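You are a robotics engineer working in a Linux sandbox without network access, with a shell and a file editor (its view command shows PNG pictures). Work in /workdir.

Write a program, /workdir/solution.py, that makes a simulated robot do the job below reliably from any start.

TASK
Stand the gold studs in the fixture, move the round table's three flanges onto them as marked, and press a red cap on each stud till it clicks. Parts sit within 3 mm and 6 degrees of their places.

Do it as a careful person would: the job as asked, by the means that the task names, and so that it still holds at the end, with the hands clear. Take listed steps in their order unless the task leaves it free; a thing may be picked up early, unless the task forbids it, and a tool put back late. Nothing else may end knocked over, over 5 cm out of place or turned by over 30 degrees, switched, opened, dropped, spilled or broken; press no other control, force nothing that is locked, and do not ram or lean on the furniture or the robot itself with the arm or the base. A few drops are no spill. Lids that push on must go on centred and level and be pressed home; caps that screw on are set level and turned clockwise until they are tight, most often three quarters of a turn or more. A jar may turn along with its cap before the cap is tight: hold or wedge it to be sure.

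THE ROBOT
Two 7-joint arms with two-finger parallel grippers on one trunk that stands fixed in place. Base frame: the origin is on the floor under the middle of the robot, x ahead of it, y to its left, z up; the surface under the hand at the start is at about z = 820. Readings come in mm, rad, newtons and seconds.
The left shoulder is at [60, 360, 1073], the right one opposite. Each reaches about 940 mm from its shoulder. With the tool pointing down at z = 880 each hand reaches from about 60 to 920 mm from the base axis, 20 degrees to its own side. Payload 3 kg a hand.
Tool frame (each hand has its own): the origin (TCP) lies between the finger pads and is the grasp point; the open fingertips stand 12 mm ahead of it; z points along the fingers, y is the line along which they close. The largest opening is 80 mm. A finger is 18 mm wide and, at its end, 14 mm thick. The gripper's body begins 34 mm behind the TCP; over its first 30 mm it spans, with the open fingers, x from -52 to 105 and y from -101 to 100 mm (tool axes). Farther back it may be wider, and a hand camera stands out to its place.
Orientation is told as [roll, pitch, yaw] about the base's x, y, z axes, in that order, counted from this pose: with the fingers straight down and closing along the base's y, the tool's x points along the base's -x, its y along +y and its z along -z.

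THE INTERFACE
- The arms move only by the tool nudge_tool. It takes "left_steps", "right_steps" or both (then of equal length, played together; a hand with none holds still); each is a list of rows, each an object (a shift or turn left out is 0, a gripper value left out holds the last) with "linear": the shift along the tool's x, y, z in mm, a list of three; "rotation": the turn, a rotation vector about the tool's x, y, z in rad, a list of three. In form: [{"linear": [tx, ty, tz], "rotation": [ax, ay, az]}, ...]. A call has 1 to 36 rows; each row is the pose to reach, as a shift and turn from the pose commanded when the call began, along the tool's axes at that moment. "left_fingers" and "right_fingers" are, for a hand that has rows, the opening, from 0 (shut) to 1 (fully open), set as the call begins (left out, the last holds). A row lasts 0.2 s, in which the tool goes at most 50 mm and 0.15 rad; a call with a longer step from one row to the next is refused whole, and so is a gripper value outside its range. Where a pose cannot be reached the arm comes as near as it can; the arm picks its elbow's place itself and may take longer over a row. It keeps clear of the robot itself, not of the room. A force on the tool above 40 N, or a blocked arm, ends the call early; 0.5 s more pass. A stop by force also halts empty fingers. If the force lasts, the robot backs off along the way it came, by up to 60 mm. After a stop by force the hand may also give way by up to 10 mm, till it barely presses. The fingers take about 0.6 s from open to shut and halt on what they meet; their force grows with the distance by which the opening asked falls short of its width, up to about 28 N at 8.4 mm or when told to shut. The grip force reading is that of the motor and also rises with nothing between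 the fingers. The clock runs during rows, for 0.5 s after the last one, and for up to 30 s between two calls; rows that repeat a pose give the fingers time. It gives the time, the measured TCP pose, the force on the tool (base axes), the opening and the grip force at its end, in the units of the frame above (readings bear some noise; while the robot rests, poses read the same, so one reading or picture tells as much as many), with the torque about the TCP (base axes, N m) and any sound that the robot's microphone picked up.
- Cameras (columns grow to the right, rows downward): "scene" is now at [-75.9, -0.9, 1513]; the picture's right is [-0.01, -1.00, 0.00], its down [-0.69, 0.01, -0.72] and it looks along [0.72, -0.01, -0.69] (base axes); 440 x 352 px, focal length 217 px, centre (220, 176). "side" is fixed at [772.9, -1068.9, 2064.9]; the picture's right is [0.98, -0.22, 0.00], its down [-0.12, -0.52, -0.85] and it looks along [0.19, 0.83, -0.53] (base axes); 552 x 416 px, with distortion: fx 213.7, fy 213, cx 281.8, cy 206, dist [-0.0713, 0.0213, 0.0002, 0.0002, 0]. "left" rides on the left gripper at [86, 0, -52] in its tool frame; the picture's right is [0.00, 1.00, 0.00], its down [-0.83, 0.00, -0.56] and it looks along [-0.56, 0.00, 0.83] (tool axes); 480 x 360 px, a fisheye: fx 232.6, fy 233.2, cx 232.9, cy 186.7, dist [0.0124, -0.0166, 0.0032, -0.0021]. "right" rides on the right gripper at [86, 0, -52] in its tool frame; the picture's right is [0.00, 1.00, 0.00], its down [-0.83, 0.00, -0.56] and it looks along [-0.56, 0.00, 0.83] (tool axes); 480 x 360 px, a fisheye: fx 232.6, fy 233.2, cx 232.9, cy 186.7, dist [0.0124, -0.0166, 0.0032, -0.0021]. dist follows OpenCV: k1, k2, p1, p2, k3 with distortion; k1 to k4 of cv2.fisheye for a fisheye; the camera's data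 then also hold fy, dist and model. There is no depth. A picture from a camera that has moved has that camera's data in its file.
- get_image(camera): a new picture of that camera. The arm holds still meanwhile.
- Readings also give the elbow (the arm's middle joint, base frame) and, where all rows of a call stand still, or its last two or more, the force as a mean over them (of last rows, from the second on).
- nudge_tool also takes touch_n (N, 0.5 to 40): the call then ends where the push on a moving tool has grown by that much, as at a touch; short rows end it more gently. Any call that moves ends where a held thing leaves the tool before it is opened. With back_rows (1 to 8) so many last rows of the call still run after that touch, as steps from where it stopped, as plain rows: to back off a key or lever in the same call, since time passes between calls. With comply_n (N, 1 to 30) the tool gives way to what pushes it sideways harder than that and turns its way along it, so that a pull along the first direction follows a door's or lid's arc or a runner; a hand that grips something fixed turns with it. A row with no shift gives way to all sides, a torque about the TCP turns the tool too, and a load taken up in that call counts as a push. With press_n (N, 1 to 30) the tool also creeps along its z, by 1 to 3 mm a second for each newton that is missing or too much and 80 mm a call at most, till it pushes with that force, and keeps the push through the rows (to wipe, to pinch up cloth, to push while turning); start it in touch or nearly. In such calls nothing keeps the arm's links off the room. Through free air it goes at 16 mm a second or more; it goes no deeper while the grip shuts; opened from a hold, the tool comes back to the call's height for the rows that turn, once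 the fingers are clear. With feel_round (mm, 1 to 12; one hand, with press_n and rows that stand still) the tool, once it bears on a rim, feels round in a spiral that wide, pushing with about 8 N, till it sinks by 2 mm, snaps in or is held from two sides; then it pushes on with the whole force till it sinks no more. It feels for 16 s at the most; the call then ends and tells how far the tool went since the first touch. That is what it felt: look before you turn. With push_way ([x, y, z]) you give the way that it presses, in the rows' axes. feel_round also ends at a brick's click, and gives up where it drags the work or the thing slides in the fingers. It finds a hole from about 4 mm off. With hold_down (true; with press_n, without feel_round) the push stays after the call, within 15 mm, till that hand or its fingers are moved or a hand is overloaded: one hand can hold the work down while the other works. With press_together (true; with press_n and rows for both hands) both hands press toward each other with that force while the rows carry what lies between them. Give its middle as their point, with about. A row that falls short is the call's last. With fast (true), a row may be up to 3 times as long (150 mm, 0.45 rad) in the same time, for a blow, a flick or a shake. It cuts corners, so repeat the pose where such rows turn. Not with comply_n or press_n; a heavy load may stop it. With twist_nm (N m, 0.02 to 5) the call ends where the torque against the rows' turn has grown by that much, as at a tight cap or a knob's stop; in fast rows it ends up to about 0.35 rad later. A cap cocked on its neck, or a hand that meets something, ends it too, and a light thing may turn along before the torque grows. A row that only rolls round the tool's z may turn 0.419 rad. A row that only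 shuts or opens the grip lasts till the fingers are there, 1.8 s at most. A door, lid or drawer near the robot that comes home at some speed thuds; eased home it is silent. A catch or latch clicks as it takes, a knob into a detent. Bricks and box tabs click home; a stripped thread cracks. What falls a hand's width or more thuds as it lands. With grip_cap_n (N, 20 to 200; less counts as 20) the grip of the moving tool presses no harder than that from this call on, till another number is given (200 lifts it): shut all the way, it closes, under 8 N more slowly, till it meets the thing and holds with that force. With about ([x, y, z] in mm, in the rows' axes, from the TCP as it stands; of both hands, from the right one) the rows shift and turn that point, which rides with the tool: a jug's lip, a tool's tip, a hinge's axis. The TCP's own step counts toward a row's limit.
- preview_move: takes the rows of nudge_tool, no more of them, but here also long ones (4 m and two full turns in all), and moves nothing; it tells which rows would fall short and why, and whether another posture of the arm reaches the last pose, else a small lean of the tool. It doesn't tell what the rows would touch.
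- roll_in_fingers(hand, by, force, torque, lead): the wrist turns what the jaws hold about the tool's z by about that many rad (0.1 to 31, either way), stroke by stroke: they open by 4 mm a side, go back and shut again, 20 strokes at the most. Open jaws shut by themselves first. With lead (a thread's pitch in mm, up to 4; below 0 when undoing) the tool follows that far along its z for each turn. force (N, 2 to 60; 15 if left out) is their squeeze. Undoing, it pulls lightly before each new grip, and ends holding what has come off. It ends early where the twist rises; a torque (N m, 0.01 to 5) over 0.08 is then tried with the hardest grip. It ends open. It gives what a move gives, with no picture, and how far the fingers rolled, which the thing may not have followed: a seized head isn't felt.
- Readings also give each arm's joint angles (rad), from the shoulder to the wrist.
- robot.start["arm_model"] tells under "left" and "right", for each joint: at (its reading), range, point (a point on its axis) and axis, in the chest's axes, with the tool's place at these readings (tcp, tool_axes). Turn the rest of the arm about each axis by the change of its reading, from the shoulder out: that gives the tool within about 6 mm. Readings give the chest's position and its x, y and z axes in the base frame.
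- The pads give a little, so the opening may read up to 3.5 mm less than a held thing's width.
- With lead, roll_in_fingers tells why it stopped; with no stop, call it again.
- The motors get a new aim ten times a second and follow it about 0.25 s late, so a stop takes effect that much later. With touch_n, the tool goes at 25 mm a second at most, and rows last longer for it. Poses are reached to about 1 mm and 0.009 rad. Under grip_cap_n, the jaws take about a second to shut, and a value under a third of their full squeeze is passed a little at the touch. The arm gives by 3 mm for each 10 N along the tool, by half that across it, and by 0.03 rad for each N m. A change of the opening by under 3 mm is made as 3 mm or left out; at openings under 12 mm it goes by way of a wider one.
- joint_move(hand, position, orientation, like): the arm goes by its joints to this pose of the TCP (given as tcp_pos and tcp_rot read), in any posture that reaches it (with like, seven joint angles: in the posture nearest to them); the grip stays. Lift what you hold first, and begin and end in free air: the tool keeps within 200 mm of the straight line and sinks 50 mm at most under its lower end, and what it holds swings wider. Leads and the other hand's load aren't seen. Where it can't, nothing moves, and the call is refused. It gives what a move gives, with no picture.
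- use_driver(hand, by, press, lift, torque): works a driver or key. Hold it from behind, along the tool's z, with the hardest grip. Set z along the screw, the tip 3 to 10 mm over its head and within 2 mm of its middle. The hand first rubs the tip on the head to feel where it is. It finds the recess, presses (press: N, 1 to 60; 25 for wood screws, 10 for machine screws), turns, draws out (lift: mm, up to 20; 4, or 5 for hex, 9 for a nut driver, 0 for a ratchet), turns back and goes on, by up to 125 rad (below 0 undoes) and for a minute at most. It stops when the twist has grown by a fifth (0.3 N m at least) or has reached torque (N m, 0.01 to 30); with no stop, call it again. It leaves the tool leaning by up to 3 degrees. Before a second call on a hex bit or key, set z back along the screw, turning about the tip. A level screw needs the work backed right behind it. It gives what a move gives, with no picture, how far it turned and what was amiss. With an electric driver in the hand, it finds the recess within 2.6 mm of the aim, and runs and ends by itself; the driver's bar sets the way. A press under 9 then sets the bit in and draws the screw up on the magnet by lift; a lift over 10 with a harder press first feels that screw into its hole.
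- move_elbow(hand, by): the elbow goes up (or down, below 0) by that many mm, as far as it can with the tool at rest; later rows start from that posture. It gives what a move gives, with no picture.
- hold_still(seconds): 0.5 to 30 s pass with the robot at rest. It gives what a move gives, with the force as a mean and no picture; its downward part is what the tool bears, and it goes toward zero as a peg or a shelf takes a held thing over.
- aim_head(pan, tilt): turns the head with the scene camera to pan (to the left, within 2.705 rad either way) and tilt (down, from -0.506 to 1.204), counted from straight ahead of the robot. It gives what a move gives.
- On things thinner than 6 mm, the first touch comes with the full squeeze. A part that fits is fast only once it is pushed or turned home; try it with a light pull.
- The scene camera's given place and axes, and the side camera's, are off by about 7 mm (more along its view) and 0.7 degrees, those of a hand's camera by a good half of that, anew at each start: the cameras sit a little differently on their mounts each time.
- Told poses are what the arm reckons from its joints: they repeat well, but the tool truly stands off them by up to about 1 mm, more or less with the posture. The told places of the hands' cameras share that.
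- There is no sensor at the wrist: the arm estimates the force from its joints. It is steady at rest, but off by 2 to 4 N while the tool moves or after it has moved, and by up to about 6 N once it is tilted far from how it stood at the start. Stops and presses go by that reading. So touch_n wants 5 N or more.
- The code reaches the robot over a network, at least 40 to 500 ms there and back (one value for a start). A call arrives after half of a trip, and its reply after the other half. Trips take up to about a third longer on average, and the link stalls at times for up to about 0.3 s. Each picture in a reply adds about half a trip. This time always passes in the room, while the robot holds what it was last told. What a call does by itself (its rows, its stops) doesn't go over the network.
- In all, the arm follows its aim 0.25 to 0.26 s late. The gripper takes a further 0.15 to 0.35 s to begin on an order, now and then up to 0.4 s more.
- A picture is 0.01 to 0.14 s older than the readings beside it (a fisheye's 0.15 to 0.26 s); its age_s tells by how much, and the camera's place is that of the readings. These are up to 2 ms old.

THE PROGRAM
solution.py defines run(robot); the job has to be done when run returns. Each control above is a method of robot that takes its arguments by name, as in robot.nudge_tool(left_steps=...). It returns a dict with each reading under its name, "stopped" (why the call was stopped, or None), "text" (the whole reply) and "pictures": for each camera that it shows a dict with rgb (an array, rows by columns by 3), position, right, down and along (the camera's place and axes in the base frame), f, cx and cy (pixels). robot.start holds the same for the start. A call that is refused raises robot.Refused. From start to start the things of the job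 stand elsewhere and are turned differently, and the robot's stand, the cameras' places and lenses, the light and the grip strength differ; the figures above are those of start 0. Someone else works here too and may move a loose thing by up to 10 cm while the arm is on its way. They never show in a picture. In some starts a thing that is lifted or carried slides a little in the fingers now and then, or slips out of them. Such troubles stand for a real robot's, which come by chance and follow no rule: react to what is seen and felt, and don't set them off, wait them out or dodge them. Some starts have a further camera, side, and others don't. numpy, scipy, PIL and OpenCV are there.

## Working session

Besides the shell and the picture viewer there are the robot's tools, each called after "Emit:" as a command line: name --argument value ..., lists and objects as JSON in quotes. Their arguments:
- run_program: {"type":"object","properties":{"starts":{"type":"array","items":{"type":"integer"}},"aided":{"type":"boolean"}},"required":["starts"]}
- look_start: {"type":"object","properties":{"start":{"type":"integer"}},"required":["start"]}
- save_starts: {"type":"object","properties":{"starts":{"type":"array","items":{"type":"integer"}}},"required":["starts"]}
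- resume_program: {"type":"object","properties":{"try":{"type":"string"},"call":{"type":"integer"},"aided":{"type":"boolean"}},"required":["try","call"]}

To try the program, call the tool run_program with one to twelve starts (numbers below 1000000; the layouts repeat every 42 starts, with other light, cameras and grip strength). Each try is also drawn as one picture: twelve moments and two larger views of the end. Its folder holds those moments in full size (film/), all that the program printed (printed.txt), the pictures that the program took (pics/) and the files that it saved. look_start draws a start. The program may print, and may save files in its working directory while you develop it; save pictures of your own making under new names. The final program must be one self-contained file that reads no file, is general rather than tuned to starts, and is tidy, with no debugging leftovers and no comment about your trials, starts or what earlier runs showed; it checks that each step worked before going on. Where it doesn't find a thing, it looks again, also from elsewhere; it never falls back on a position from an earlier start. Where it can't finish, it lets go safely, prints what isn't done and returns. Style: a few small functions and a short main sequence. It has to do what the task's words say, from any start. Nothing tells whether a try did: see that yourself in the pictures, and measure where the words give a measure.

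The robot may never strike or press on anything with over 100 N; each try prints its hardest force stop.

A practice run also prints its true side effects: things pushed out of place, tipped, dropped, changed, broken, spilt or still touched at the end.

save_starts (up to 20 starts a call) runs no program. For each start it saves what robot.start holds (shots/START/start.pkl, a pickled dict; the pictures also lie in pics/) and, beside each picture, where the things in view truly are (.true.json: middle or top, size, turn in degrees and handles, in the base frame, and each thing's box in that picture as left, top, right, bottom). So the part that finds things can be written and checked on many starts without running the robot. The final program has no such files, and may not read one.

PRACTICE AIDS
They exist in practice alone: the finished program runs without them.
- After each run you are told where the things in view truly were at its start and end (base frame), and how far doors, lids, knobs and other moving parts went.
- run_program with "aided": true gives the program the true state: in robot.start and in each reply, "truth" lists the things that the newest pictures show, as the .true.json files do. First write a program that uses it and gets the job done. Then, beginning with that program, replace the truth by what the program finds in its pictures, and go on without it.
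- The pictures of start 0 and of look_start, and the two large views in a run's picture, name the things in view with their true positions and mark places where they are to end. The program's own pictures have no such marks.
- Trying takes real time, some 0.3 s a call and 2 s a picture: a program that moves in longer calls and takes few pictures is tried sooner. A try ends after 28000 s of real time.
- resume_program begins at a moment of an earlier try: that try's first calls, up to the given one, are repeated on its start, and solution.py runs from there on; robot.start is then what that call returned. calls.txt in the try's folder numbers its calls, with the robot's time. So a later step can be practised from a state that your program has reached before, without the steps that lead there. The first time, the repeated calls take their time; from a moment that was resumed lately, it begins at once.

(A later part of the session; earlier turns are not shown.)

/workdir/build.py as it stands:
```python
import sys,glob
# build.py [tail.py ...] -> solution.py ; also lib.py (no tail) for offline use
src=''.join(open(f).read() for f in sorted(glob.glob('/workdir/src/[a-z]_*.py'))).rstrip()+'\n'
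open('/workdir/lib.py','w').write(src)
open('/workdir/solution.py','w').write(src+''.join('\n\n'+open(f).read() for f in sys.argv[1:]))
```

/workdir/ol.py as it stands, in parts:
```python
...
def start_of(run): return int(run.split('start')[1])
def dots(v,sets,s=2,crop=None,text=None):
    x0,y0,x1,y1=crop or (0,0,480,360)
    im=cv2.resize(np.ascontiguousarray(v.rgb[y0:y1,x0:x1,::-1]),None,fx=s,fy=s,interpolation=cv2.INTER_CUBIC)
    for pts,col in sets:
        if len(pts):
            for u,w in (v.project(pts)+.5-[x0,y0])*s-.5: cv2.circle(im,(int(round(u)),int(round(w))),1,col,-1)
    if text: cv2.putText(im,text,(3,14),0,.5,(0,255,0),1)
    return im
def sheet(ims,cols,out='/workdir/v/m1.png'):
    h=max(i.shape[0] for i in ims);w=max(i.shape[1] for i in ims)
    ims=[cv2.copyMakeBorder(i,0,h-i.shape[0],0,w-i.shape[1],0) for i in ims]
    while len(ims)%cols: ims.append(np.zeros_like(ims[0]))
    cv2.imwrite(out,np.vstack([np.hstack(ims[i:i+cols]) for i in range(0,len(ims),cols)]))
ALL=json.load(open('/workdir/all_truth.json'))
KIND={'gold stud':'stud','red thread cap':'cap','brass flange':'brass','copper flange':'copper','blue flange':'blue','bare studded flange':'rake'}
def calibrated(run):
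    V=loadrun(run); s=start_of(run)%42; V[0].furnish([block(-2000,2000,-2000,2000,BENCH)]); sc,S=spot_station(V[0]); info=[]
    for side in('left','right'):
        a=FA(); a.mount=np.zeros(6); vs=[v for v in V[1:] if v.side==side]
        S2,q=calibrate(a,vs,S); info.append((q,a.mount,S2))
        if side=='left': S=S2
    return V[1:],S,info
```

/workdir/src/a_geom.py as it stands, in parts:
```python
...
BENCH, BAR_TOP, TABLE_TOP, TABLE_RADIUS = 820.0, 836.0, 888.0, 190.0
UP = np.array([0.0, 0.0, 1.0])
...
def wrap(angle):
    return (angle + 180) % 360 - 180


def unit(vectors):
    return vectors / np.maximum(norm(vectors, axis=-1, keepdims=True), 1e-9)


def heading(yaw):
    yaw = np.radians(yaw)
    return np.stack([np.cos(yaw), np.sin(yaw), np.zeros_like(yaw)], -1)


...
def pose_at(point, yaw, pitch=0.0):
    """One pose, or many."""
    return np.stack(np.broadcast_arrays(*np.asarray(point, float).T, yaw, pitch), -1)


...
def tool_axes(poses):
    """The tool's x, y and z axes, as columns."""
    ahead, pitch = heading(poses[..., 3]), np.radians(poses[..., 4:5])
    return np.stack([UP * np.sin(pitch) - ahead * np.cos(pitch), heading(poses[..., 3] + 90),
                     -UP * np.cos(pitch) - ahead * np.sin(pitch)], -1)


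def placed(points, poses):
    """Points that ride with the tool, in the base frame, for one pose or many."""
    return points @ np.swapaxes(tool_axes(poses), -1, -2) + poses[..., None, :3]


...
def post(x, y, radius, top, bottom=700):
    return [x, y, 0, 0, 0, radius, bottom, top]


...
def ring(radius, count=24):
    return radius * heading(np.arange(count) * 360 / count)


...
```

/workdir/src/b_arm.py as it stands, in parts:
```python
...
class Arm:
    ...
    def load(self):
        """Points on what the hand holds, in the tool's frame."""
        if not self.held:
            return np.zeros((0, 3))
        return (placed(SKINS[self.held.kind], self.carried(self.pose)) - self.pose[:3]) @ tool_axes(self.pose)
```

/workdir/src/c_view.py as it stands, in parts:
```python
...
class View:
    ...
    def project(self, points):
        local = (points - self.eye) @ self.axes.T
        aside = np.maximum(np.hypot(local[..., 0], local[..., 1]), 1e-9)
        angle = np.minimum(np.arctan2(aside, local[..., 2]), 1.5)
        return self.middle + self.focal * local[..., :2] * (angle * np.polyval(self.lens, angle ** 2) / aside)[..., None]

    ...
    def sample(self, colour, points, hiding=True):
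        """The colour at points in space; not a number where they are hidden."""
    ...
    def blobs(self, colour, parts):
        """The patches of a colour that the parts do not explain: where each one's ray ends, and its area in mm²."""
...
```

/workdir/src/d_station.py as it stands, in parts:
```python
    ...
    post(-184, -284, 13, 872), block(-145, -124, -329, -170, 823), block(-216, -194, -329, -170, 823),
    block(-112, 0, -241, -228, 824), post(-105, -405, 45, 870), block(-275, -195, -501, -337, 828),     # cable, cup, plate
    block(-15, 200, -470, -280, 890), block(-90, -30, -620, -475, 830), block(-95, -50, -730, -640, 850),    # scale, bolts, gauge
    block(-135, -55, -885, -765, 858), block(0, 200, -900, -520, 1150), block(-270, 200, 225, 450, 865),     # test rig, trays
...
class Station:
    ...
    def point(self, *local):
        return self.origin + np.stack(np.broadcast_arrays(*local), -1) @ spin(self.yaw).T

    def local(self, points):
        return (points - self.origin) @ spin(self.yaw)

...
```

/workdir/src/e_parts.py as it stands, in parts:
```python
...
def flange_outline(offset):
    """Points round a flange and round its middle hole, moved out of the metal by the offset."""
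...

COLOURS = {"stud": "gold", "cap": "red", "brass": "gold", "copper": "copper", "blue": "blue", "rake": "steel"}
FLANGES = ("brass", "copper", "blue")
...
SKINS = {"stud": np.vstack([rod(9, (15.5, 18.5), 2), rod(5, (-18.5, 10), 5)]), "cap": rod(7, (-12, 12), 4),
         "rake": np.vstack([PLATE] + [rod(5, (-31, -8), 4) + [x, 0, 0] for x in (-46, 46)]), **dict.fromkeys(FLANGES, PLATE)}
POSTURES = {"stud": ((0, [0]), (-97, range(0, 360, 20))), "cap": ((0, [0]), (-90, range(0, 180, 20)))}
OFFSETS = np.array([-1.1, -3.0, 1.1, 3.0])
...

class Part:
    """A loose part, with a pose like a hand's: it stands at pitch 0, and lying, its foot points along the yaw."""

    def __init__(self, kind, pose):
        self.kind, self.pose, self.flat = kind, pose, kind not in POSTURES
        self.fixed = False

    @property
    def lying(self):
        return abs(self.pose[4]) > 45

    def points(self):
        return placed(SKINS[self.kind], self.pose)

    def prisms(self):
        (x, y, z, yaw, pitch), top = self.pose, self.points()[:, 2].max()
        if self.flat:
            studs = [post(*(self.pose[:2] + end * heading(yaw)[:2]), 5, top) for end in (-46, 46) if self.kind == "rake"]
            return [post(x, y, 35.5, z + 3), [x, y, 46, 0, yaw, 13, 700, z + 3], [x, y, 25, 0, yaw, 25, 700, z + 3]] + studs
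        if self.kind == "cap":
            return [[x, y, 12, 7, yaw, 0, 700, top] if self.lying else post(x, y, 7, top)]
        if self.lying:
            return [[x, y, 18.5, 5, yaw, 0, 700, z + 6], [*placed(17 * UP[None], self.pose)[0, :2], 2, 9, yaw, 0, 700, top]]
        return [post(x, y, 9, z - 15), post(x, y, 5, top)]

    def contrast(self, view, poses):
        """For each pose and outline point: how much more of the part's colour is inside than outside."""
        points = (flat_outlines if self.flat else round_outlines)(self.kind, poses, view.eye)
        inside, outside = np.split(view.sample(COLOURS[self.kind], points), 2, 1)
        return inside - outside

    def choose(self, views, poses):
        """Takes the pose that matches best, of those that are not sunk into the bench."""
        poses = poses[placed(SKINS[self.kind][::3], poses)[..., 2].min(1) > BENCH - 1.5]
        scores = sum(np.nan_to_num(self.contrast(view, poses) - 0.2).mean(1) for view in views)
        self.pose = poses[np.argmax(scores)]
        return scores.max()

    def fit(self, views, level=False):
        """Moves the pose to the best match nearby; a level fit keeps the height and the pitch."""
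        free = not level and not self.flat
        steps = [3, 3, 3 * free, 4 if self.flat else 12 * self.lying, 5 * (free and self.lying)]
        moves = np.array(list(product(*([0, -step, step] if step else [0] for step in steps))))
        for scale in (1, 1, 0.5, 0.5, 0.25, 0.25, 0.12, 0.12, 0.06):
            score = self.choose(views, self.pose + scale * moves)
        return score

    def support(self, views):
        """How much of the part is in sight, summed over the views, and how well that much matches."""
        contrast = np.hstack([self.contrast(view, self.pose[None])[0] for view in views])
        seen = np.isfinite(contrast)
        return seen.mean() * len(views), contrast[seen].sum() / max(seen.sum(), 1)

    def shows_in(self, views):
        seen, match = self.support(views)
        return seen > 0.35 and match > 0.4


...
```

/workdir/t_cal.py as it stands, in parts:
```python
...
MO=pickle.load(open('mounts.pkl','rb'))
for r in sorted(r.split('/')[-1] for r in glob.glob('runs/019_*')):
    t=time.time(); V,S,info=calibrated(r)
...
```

View /workdir/v/m1.png

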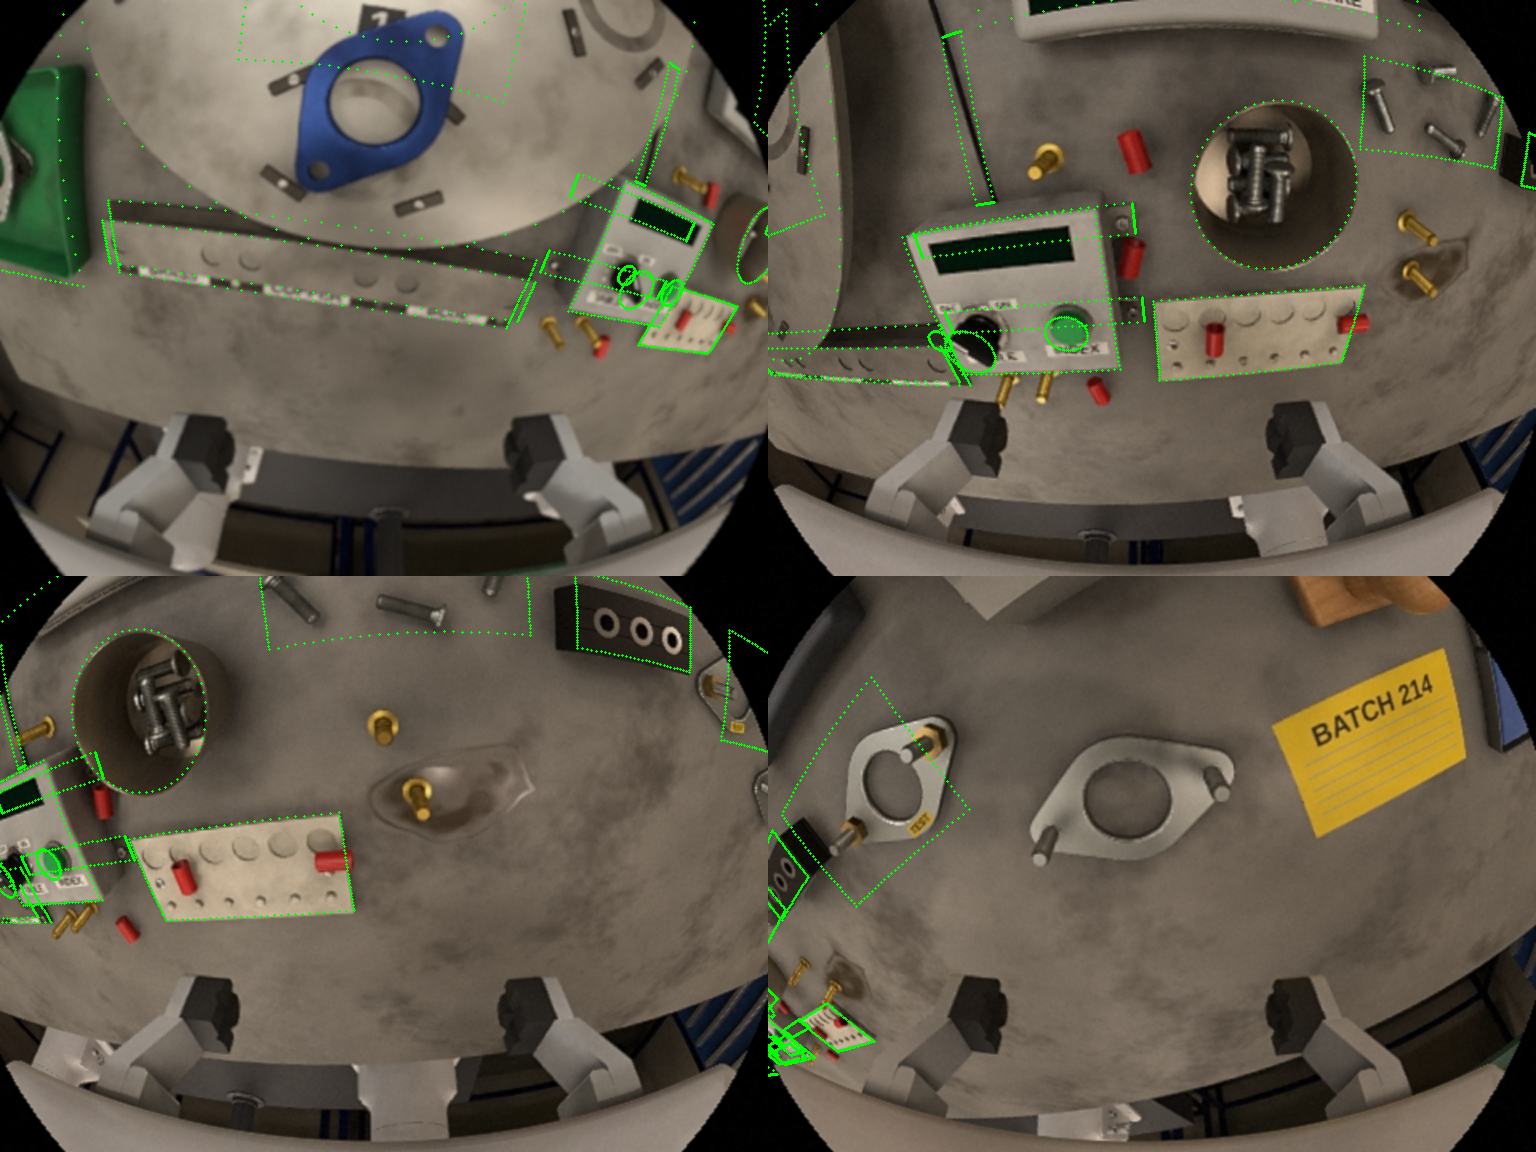

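```bash
cd /workdir; sed -i 's/block(-112, 0, -241, -228, 824)/block(-112, 0, -244, -228, 824)/; s/block(-90, -30, -620, -475, 830)/block(-90, -20, -620, -475, 830)/' src/d_station.py
python - <<'E'
p='/workdir/src/e_parts.py'; s=open(p).read()
s=s.replace('''COLOURS = {"stud": "gold", "cap": "red", "brass": "gold", "copper": "copper", "blue": "blue", "rake": "steel"}''','''COLOURS = {"stud": "gold", "cap": "red", "brass": "warm", "copper": "warm", "blue": "blue", "rake": "steel"}''')
a=s.index('class Part:')
s=s[:a]+'''class Part:
    """A loose part, with a pose like a hand's: it stands at pitch 0, and lying, its foot points along the yaw."""

    def __init__(self, kind, pose):
        self.kind, self.pose, self.flat = kind, pose, kind not in POSTURES

    @property
    def centre(self):
        return self.pose[:3]

    @property
    def lying(self):
        return 45 < abs(self.pose[4]) < 135

    def points(self):
        return placed(SKINS[self.kind], self.pose)

    def prisms(self):
        (x, y, z, yaw, _), top = self.pose, self.points()[:, 2].max()
        if self.flat:
            studs = [post(*(self.centre + end * heading(yaw))[:2], 5, top) for end in (-46, 46) if self.kind == "rake"]
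            return [post(x, y, 35.5, z + 3), [x, y, 46, 0, yaw, 13, 700, z + 3], [x, y, 25, 0, yaw, 25, 700, z + 3]] + studs
        if self.kind == "cap":
            return [[x, y, 12, 7, yaw, 0, 700, top] if self.lying else post(x, y, 7, top)]
        if self.lying:
            return [[x, y, 18.5, 5, yaw, 0, 700, z + 6], [*placed(17 * UP[None], self.pose)[0, :2], 2, 9, yaw, 0, 700, top]]
        return [post(x, y, 9, z - 15), post(x, y, 5, top)]

    def contrast(self, view, poses):
        """For each pose and outline point: how much more of the part's colour is inside than outside."""
        points = (flat_outlines if self.flat else round_outlines)(self.kind, poses, view.eye)
        inside, outside = np.split(view.sample(COLOURS[self.kind], points), 2, 1)
        return inside - outside

    def choose(self, views, poses):
        """Takes the pose that matches best, of those that are not sunk into the bench."""
        poses = poses[placed(SKINS[self.kind][::3], poses)[..., 2].min(1) > BENCH - 1.5]
        scores = sum(np.nan_to_num(self.contrast(view, poses) - 0.2).mean(1) for view in views)
        self.pose = poses[np.argmax(scores)]
        return scores.max()

    def fit(self, views):
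        """Moves the pose to the best match nearby; one view alone changes neither the height nor the pitch."""
        free = len(views) > 1
        steps = [3, 3, 3 * free, 4 if self.flat else 12 * self.lying, 5 * (free and self.lying)]
        moves = np.array(list(product(*([0, -step, step] if step else [0] for step in steps))))
        for scale in (1, 1, 0.5, 0.5, 0.25, 0.25, 0.12, 0.12, 0.06):
            score = self.choose(views, self.pose + scale * moves)
        return score

    def settle(self):
        """A part that seems to be all but at rest on the bench is taken to be so."""
        resting = pose_at(self.centre, self.pose[3], LYING[self.kind] if self.lying else self.pose[4])
        resting[2] += BENCH - placed(SKINS[self.kind], resting)[:, 2].min()
        if abs(resting[2] - self.pose[2]) < 2.2:
            self.pose = resting

    def shade(self, views, colour, points):
        """The colour at points of the part, given in its own frame, in all the views that show them."""
        values = np.hstack([view.sample(colour, placed(points, self.pose)) for view in views])
        return values[np.isfinite(values)]

    def bore(self, view):
        """How plainly the view shows a cap's dark bore at its foot; negative if it is at the other end."""
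        facing = tool_axes(self.pose)[:, 2] @ unit(view.eye - self.centre)
        end = [0, 0, 12 * np.sign(facing)]
        middle, rim = (-self.shade([view], "dark", ring(radius, 12) + end) for radius in (2, 5.6))
        if abs(facing) < 0.3 or len(middle) + len(rim) < 22:
            return 0
        return facing * (0.8 - middle.mean() / rim.mean()) * 100 / norm(view.eye - self.centre)

    def orient(self, views):
        """Turns a cap's pose end for end if the views show that its opening is at the other end."""
        if self.kind == "cap" and sum(self.bore(view) for view in views) < 0:
            self.pose = pose_at(self.centre, self.pose[3] + 180, -180 - self.pose[4] if self.lying else 180 - self.pose[4])

    def support(self, views):
        """How much of the part is in sight, summed over the views, and how well that much matches."""
        contrast = np.hstack([self.contrast(view, self.pose[None])[0] for view in views])
        seen = np.isfinite(contrast)
        return seen.mean() * len(views), contrast[seen].sum() / max(seen.sum(), 1)

    def shows_in(self, views):
        seen, match = self.support(views)
        if seen < 0.35 or match < 0.35:
            return False
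        if COLOURS[self.kind] == "warm":
            return (np.percentile(self.shade(views, "ruddy", flange_outline(-5)), 75) > 0.42) == (self.kind == "copper")
        return True


def grid(reach, step):
    return np.array([[x, y, 0] for x, y in product(np.arange(-reach, reach + 1, step), repeat=2)])


def best_views(views, kind, centre):
    """The nearest views that show the place; flat parts must not be seen too much from the side."""
    flat = kind not in POSTURES
    views = [view for view in views if np.isfinite(view.sample("light", centre + ring(30 if flat else 8))).mean() > 0.4
             and norm(view.eye - centre) < 450 and unit(view.eye - centre)[2] > 0.42 * flat]
    return sorted(views, key=lambda view: norm(view.eye - centre))[:4]


def best_part(kind, views, centres):
    """The part of this kind, about one of the centres, that matches the views best."""
    found = []
    for pitch, yaws in POSTURES.get(kind, [(0, range(0, 180, 10))]):
        part = Part(kind, None)
        part.choose(views[:3], np.vstack([pose_at(centres, yaw, pitch) for yaw in yaws]))
        found.append((part.fit(views), part))
    part = max(found, key=lambda pair: pair[0])[1]
    part.settle()
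    part.orient(views)
    return part


def discover(kind, views, known, allowed):
    """The parts of a kind that the views show, besides the known ones, at allowed places; the surest come first."""
    found, flat = [], kind not in POSTURES
    for view in views:
        for spot, area in view.blobs(COLOURS[kind], known + found):
            back = (view.eye - spot) / (view.eye - spot)[2]
            near = best_views(views, kind, spot + 7 * back)
            if area < (500 if flat else 40) or not allowed(kind, spot) or not near:
                continue
            rises = [4] if flat else [1, 7, 13, 19, 25]
            part = best_part(kind, near, np.vstack([spot + rise * back + (grid(30, 6) if flat else grid(8, 4)) for rise in rises]))
            if part.shows_in(near) and allowed(kind, part.centre) and all(
                    norm(part.centre - other.centre) > (30 if other.flat and flat else 10) for other in known + found):
                found.append(part)
    return sorted(found, key=lambda part: -np.prod(part.support(best_views(views, kind, part.centre) or views)))
'''
s=s.replace('''POSTURES = {"stud": ((0, [0]), (-97, range(0, 360, 20))), "cap": ((0, [0]), (-90, range(0, 180, 20)))}''','''LYING = {"stud": -97, "cap": -90}
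POSTURES = {kind: ((0, [0]), (pitch, range(0, 360, 20))) for kind, pitch in LYING.items()}''')
open(p,'w').write(s)
E
python build.py
cat > t_det.py <<'E'
from ol import *
import sys
E=[];B=[]
for r in sys.argv[1:] or sorted(r.split('/')[-1] for r in glob.glob('runs/019_*')):
    V,S,info=calibrated(r); t=time.time()
    def allowed(kind,p):
        x,y,z=S.local(p)
        if kind in FLANGES: return np.hypot(x,y)<190 and z>880
        return -520<x<-40 and -720<y<260 and z<875
    parts=[]
    for k in FLANGES+('stud','cap'): parts+=discover(k,V,parts,allowed)
    home=S.point(-180,-940,823); near=best_views(V,'rake',home); rk=best_part('rake',near,home+grid(30,6))
    print(r,[round(float(i[0]),2) for i in info],info[1][2].origin-S.origin,round(time.time()-t,1),'rake',len(near),S.local(rk.centre),round(rk.pose[3],1),np.round(rk.support(near),2))
    T=list(ALL[str(start_of(r))]); used=set()
    for p in parts:
        c=[(norm(np.array(t['centre'])-p.pose[:3]),i) for i,t in enumerate(T) if KIND[t['name']]==p.kind]; d,i=min(c); t=T[i]
        near=best_views(V,p.kind,p.centre); sup=np.round(p.support(near),2)
        if d>8: print('   FALSE',p.kind,S.local(p.pose[:3]),p.pose[3:],sup); continue
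        used.add(i); ey=(p.pose[3]-t['yaw']-(0 if p.flat else 90)+90)%180-90 if p.flat or p.lying else 0
        e=p.pose[:3]-t['centre']; E.append([*e,ey,*sup,['stud','cap',*FLANGES].index(p.kind)])
        if p.kind=='cap':
            right=abs(wrap(p.pose[3]-t['yaw']+90))<90
            B.append((right,sum(p.bore(v) for v in near)))
        if d>2.2 or abs(ey)>4 or p.lying!=(t['tilt']>45): print('   off',p.kind,S.local(p.pose[:3]),e,round(ey,1),round(p.pose[4]),t['tilt'],sup)
    for i,t in enumerate(T):
        if i not in used: print('   MISSED',t['name'],S.local(np.array(t['centre'])),t['tilt'])
E=np.array(E)
for k in range(5): print(k,E[E[:,-1]==k].mean(0),E[E[:,-1]==k].std(0),E[E[:,-1]==k].min(0)[4:6])
print('bore right',np.sort([b for r,b in B if r]),'wrong',np.sort([b for r,b in B if not r]))
E
time python t_det.py
```

```text
019_start12 [0.85, 0.93] [ 0.72 -0.43  0.  ] 3.9 rake 2 [-181.11 -939.43  823.  ] 81.0 [2.   0.61]
   off copper [  1.29 143.59 891.71] [ 1.55  2.03 -2.29] -1.8 0 5 [1.   0.71]
   off stud [-131.33 -177.33  838.5 ] [ 2.21 -1.01 -2.5 ] 0 0 0 [3.58 0.71]
   off cap [-217.49 -481.09  836.03] [-0.68  1.15  1.03] -5.3 -93 90 [4.   0.81]
019_start14 [0.89, 0.92] [-0.5   0.81  0.  ] 4.1 rake 2 [-180.75 -938.5   823.  ] 81.5 [2.   0.57]
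   off brass [ 19.31 -86.09 892.35] [ 1.16 -2.38 -0.65] -1.2 0 4 [1.   0.64]
   off copper [ 15.32  85.83 891.45] [ 1.92 -0.46 -1.55] -1.5 0 4 [1.  0.6]
   off stud [-299.15 -129.46  827.22] [-0.24 -0.21  0.22] 32.7 -97 97 [4.   0.82]
   off stud [ -88.38 -265.33  827.22] [-0.26  0.23  0.22] 12.6 -97 97 [3.67 0.63]
   off stud [-128.4   -73.78  840.98] [-3.57 -0.28  2.98] 0 0 0 [3.1  0.61]
019_start18 [0.95, 0.96] [-0.04 -0.26  0.  ] 3.9 rake 2 [-180.93 -939.64  823.  ] 81.7 [2.   0.65]
   off copper [ 47.29 108.85 891.71] [ 2.48  0.76 -2.29] -0.2 0 5 [1.   0.69]
   off stud [ -93.59 -212.3   827.22] [-0.29 -0.43  0.22] 4.3 -97 97 [2.85 0.73]
   FALSE stud [-103.53 -308.2   827.22] [332.72 -97.  ] [2.58 0.37]
019_start19 [0.86, 0.96] [-0.32 -0.68  0.  ] 3.6 rake 2 [-181.89 -939.6   823.  ] 81.8 [2.   0.76]
   off copper [ 48.2   88.47 891.4 ] [ 0.17  0.75 -2.6 ] -1.5 0 3 [0.81 0.81]
   off stud [-258.67 -282.16  827.22] [-0.5   0.13  0.22] -33.0 -97 97 [3.71 0.72]
   off stud [-110.55  -68.75  838.5 ] [-3.08  1.02  0.5 ] 0 0 0 [2.25 0.61]
   off cap [-130.54 -133.48  827.  ] [-1.86  1.23  0.  ] -3.7 -90 90 [3.12 0.75]
019_start21 [0.96, 0.94] [-1.54  1.75  0.  ] 3.8 rake 2 [-178.86 -937.96  823.  ] 82.2 [2.   0.72]
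   off copper [ 33.41  79.28 892.04] [ 1.94 -0.55 -0.96] 0.5 0 4 [0.9  0.69]
   off cap [-233.45 -480.73  835.83] [-0.61  0.78  0.83] -5.7 -88 90 [4.   0.81]
019_start3 [0.92, 0.94] [ 0.02 -1.41  0.  ] 3.7 rake 2 [-182.43 -939.42  823.  ] 81.5 [2.   0.74]
   off copper [ 32.94 122.43 891.83] [ 1.24  2.64 -2.17] 1.2 0 0 [1.   0.78]
   off stud [-104.66  -91.07  838.5 ] [-2.79 -0.22  0.5 ] 0 0 0 [2.81 0.56]
   off cap [-228.84 -380.08  835.41] [-0.23  0.45  0.41] 6.4 -93 90 [3.8  0.81]
   off cap [-160.96  -49.45  827.  ] [-1.21  1.25  0.  ] -4.3 -90 90 [4.   0.74]
019_start33 [0.93, 0.97] [1.03 1.56 0.  ] 4.9 rake 2 [-176.44 -938.31  823.  ] 81.7 [2.   0.69]
   off brass [  -0.99 -127.15  892.74] [-1.99 -0.82  1.74] 0.0 0 0 [1.48 0.64]
   off copper [ 14.53  82.47 892.08] [ 0.17 -2.25 -1.92] 0.5 0 5 [1.   0.76]
   off cap [-281.73  -93.66  830.23] [-0.63 -0.46  0.23] -88.0 -105 106 [4.   0.91]
   off cap [-257.48 -297.68  829.22] [-0.   -0.55  2.22] -0.6 -76 90 [2.88 0.78]Traceback (most recent call last):
  File "/workdir/t_det.py", line 12, in <module>
    home=S.point(-180,-940,823); near=best_views(V,'rake',home); rk=best_part('rake',near,home+grid(30,6))
                                                                    ~~~~~~~~~^^^^^^^^^^^^^^^^^^^^^^^^^^^^^
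  File "/workdir/lib.py", line 650, in best_part
    part.choose(views[:3], np.vstack([pose_at(centres, yaw, pitch) for yaw in yaws]))
    ~~~~~~~~~~~^^^^^^^^^^^^^^^^^^^^^^^^^^^^^^^^^^^^^^^^^^^^^^^^^^^^^^^^^^^^^^^^^^^^^^
  File "/workdir/lib.py", line 581, in choose
    return scores.max()
           ^^^^^^^^^^
AttributeError: 'int' object has no attribute 'max'

real	1m7.766s
user	1m7.130s
sys	0m1.381s
```

```bash
cd /workdir; python - <<'E'
p='/workdir/src/e_parts.py'; s=open(p).read()
s=s.replace('''    def fit(self, views):
        """Moves the pose to the best match nearby; one view alone changes neither the height nor the pitch."""
        free = len(views) > 1
''','''    def fit(self, views, free=False):
        """Moves the pose to the best match nearby; only a free fit changes the height and the pitch."""
''')
s=s.replace('''    def settle(self):''','''    def settle(self, views):''').replace('''            self.pose = resting
''','''            self.pose = resting
            self.fit(views)
''').replace("found.append((part.fit(views), part))","found.append((part.fit(views, free=len(views) > 1), part))").replace("part.settle()","part.settle(views)")
s=s.replace("rises = [4] if flat","rises = [6 if spot[2] > BAR_TOP + 5 else 3] if flat").replace("match < 0.35","match < 0.4")
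open(p,'w').write(s)
p='/workdir/t_det.py'; s=open(p).read()
s=s.replace("rk=best_part('rake',near,home+grid(30,6))","near=near or V[-1:]; rk=best_part('rake',near,home+grid(30,6))").replace("if d>2.2 or abs(ey)>4 or","if d>2.6 or abs(ey)>7 and p.kind!='stud' or")
open(p,'w').write(s)
E
python build.py; time python t_det.py
```

```text
019_start12 [0.85, 0.93] [ 0.72 -0.43  0.  ] 4.7 rake 2 [-180.93 -939.61  823.  ] 81.2 [2.   0.61]
   off stud [-131.12 -177.72  838.5 ] [ 2.42 -1.4  -2.5 ] 0 0 0 [3.67 0.72]
019_start14 [0.89, 0.92] [-0.5   0.81  0.  ] 4.5 rake 2 [-180.57 -938.86  823.  ] 81.0 [2.   0.57]
   off stud [-128.4   -73.78  840.98] [-3.57 -0.28  2.98] 0 0 0 [3.1  0.61]
019_start18 [0.95, 0.96] [-0.04 -0.26  0.  ] 5.0 rake 2 [-180.75 -939.82  823.  ] 81.5 [2.   0.65]
019_start19 [0.86, 0.96] [-0.32 -0.68  0.  ] 4.9 rake 2 [-181.89 -939.78  823.  ] 82.0 [2.   0.77]
   off brass [ 56.71 -82.43 893.83] [-2.77 -0.12  0.83] 0.2 0 3 [1.52 0.58]
019_start21 [0.96, 0.94] [-1.54  1.75  0.  ] 5.3 rake 2 [-178.68 -938.32  823.  ] 81.7 [2.   0.72]
019_start3 [0.92, 0.94] [ 0.02 -1.41  0.  ] 4.7 rake 2 [-182.07 -939.6   823.  ] 81.2 [2.   0.75]
019_start33 [0.93, 0.97] [1.03 1.56 0.  ] 5.2 rake 2 [-176.44 -938.31  823.  ] 81.5 [2.   0.69]
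   off brass [  -0.79 -127.24  892.7 ] [-1.79 -0.91  1.7 ] -0.3 0 0 [1.48 0.64]
   off copper [ 12.94  81.98 894.08] [-1.42 -2.73  0.08] 0.5 0 5 [1.   0.79]
   off cap [-281.73  -93.66  830.23] [-0.63 -0.46  0.23] -88.0 -105 106 [4.   0.91]
019_start37 [0.89, 0.92] [-0.71  0.35  0.  ] 3.1 rake 1 [-210.01 -969.99  823.  ] 0.0 [0. 0.]
   off copper [ -2.22 125.84 894.33] [-2.14 -2.13  3.33] 0.7 0 0 [1.   0.72]
   FALSE stud [-145.32 -567.69  844.6 ] [0. 0.] [1.   0.58]
   FALSE cap [-240.2  -577.46  838.91] [438.44 -90.  ] [1.   0.68]
   FALSE cap [-179.24 -510.22  832.73] [ 34.72 -90.  ] [1.   0.67]
   MISSED gold stud [-140.29 -576.99  838.  ] 0
   MISSED red thread cap [-175.27 -516.97  827.  ] 90
   MISSED red thread cap [-233.29 -595.96  827.  ] 90
019_start38 [0.93, 0.96] [-1.46 -0.58  0.  ] 5.0 rake 2 [-181.11 -939.82  823.  ] 81.2 [2.  0.8]
   off cap [-168.93 -330.92  829.41] [-1.12 -0.21  2.41] 1.3 -91 90 [3.85 0.75]
   FALSE cap [ -89.03 -205.7   832.58] [-24.72 -71.  ] [2.22 0.66]
   MISSED red thread cap [ -88.69 -212.79  827.  ] 90
019_start4 [0.92, 0.95] [0.14 0.1  0.  ] 4.4 rake 2 [-179.64 -939.61  823.  ] 81.2 [2.   0.83]
019_start40 [0.95, 0.95] [-0.76  1.51  0.  ] 4.4 rake 2 [-178.32 -938.11  823.  ] 81.5 [2.   0.64]
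019_start41 [0.92, 0.93] [-0.15 -0.7   0.  ] 5.0 rake 2 [-180.75 -939.25  823.  ] 82.0 [2.   0.72]
   off cap [-279.46  -33.71  832.34] [ 0.8  -0.62  1.34] 31.7 -71 111 [4.   0.91]
0 [-0.13  0.17  0.48  0.22  3.49  0.71  0.  ] [0.81 0.67 0.49 5.77 0.75 0.05 0.  ] [0.83 0.6 ]
1 [-0.16  0.13  0.17 -0.78  3.72  0.78  1.  ] [ 0.59  0.66  0.49 11.4   0.51  0.05  0.  ] [1.   0.67]
2 [-0.95 -0.1   0.67 -0.28  1.6   0.56  2.  ] [1.03 0.75 0.64 1.29 0.31 0.09 0.  ] [1.   0.44]
3 [-0.48 -0.52  0.5  -0.13  0.95  0.73  3.  ] [0.85 1.19 1.06 1.03 0.07 0.06 0.  ] [0.81 0.61]
4 [-0.08 -0.17  0.51 -0.09  3.34  0.71  4.  ] [0.56 0.56 0.56 0.8  0.29 0.05 0.  ] [2.78 0.64]
bore right [0.   0.   0.   0.   0.   0.01 0.01 0.01 0.02 0.02 0.04 0.04 0.04 0.04 0.05 0.08 0.09 0.09 0.25] wrong [0.   0.   0.   0.   0.01 0.01 0.01 0.01 0.01 0.02 0.02 0.02 0.02 0.03 0.03 0.03 0.03 0.03 0.03 0.04 0.04 0.04 0.04 0.04 0.04 0.05 0.05 0.05 0.05 0.05 0.05 0.05 0.06 0.06 0.06 0.06 0.06 0.07 0.07
 0.08 0.08 0.09 0.09 0.09 0.09 0.1  0.11 0.11 0.17 0.21]
real	2m1.266s
user	1m57.571s
sys	0m3.012s
```

```bash
cd /workdir; cat > t_x.py <<'E'
from ol import *
rows={True:[],False:[]}
for r in ['019_start3','019_start12','019_start21','019_start40']:
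    V,S,info=calibrated(r)
    for t in ALL[str(start_of(r))]:
        if 'cap' not in t['name'] or t['tilt']!=90: continue
        p=Part('cap',pose_at(t['centre'],t['yaw']-90,-90)); near=best_views(V,'cap',p.centre); p.fit(near,True)
        for v in near:
            f=tool_axes(p.pose)[:,2]@unit(v.eye-p.centre)
            if abs(f)>.5 and norm(v.eye-p.centre)<260:
                u,w=v.project(p.centre).round().astype(int)
                if not(20<u<460 and 20<w<340): continue
                im=dots(v,[],4,(u-20,w-20,u+20,w+20),text='%.2f %.2f'%(f,p.bore(v)))
                rows[bool(f>0)].append(im)
print(len(rows[True]),len(rows[False]))
sheet((rows[True]+rows[True])[:16]+rows[False][:16],8)
E
python t_x.py
```

```text
5 3
```

View /workdir/v/m1.png

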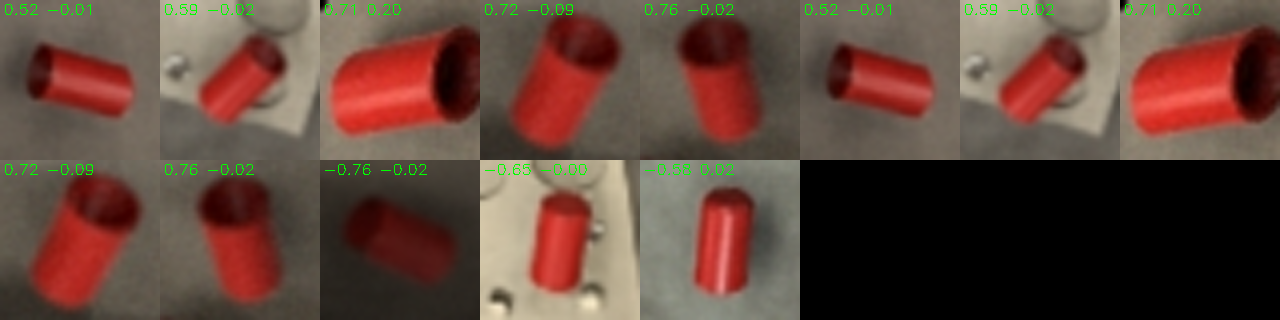

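```bash
cd /workdir; cat > t_x.py <<'E'
from ol import *
D=[];ims=[]
for r in sorted(r.split('/')[-1] for r in glob.glob('runs/019_*')):
    V,S,info=calibrated(r)
    for t in ALL[str(start_of(r))]:
        if 'cap' not in t['name'] or t['tilt']!=90: continue
        p=Part('cap',pose_at(t['centre'],t['yaw']-90,-90)); near=best_views(V,'cap',p.centre); p.fit(near,True)
        for v in V:
            f=tool_axes(p.pose)[:,2]@unit(v.eye-p.centre); d=norm(v.eye-p.centre)
            if abs(f)>.35 and d<300 and p.support([v])[0]>.95:
                end=-p.shade([v],'dark',np.vstack([ring(1.5,6),ring(3.5,12)])+[0,0,12*np.sign(f)])
                body=-p.shade([v],'dark',grid(4,2)[:,[2,0,1]]-[0,0,4*np.sign(f)])
                D.append([f,d,np.percentile(end,15)/np.median(body),np.median(end)/np.median(body),end.std()/end.mean()])
                u,w=v.project(p.centre).round().astype(int)
                ims.append(dots(v,[],3,(max(u-20,0),max(w-20,0),u+20,w+20),text='%.2f %.2f'%(f,D[-1][2])))
D=np.array(D); pickle.dump((D,ims),open('/tmp/bore.pkl','wb'))
for lo,hi in((.35,.5),(.5,.65),(.65,1)):
  for s in(1,-1):
    m=(D[:,0]*s>lo)&(D[:,0]*s<=hi); print(lo,s,np.sort(D[m,2]))
o=[i for i in np.argsort(D[:,0]) if abs(D[i,0])>.55]
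sheet([ims[i] for i in o],12)
E
python t_x.py; ls runs/012_start0 | head -30
```

```text
0.35 1 [0.26 0.26 0.37 0.38 0.39 0.42 0.45 0.45 0.48 0.52 0.53 0.53 0.54 0.55 0.55 0.56 0.59]
0.35 -1 [0.27 0.3  0.32 0.4  0.42 0.43 0.47 0.48 0.48 0.49 0.51 0.52 0.55 0.56 0.57 0.58 0.58 0.62 0.72 0.86 0.9 ]
0.5 1 [0.17 0.22 0.27 0.28 0.28 0.3  0.31 0.31 0.35 0.36 0.37 0.37 0.39 0.42 0.46 0.47 0.48 0.51]
0.5 -1 [0.29 0.33 0.35 0.37 0.38 0.38 0.41 0.41 0.42 0.45 0.45 0.47 0.48 0.53 0.57 0.57 0.67 0.76]
0.65 1 [0.18 0.18 0.2  0.24 0.25 0.29 0.29 0.29 0.3  0.34 0.36 0.36 0.37]
0.65 -1 [0.2  0.3  0.31 0.34 0.35 0.39 0.41 0.42 0.47 0.51 0.54 0.6  0.63]
c_held-90.pkl
c_held-90.png
c_held90.pkl
c_held90.png
c_hover-90.pkl
c_hover-90.png
c_hover90.pkl
c_hover90.png
c_pre-90.pkl
c_pre-90.png
c_pre90.pkl
c_pre90.png
calls.txt
film
film.png
pics
printed.txt
solution.py
```

View /workdir/v/m1.png

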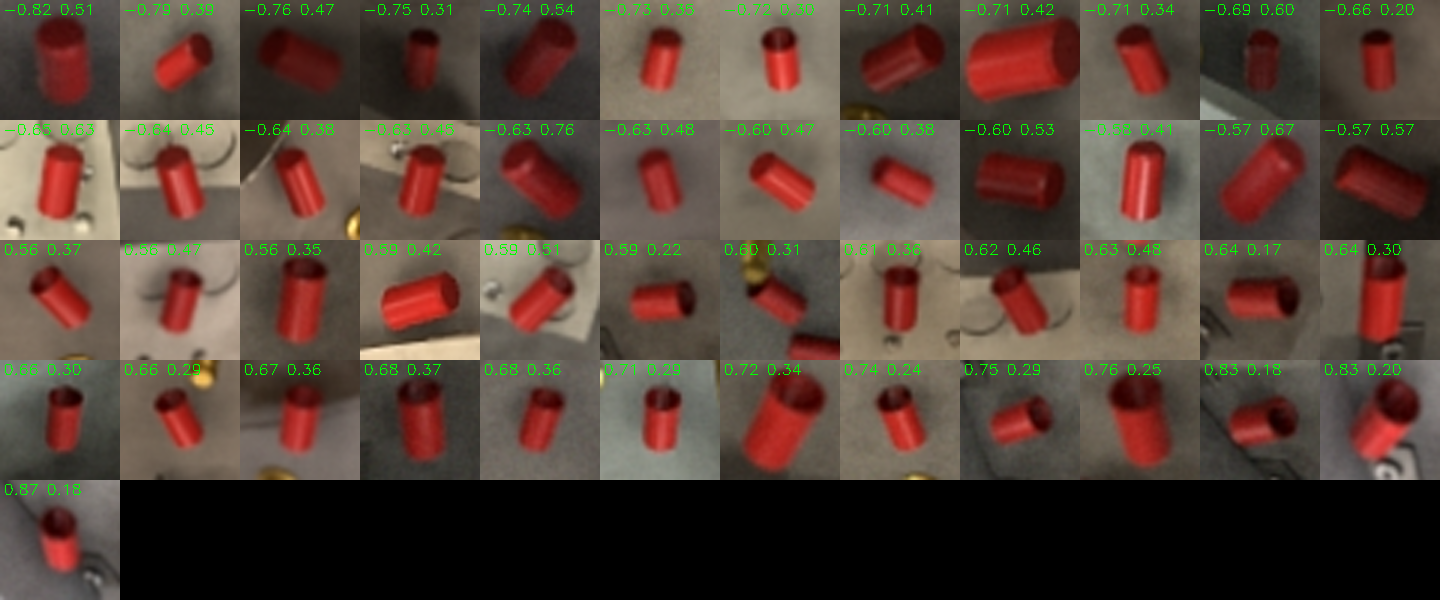

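```bash
cd /workdir; python - <<'E'
import cv2,numpy as np,pickle
ims=[cv2.imread(f'runs/012_start0/c_{k}{s}.png') for k in('hover','pre','held') for s in('-90','90')]
ims=[cv2.resize(i[110:330,130:350],None,fx=2,fy=2,interpolation=cv2.INTER_CUBIC) for i in ims]
cv2.imwrite('v/m1.png',np.vstack([np.hstack(ims[0::2]),np.hstack(ims[1::2])]))
D,_=pickle.load(open('/tmp/bore.pkl','rb'))
np.set_printoptions(precision=2,linewidth=200)
for s in(1,-1):
    m=(D[:,0]*s>.6); print(s,np.sort(D[m,4]))
E
```

```text
1 [0.12 0.13 0.16 0.19 0.2  0.21 0.22 0.23 0.23 0.26 0.26 0.28 0.31 0.31 0.31 0.36 0.36 0.39]
-1 [0.07 0.1  0.1  0.11 0.12 0.13 0.13 0.14 0.19 0.19 0.19 0.21 0.22 0.22 0.24 0.29 0.3  0.41 0.48]
```

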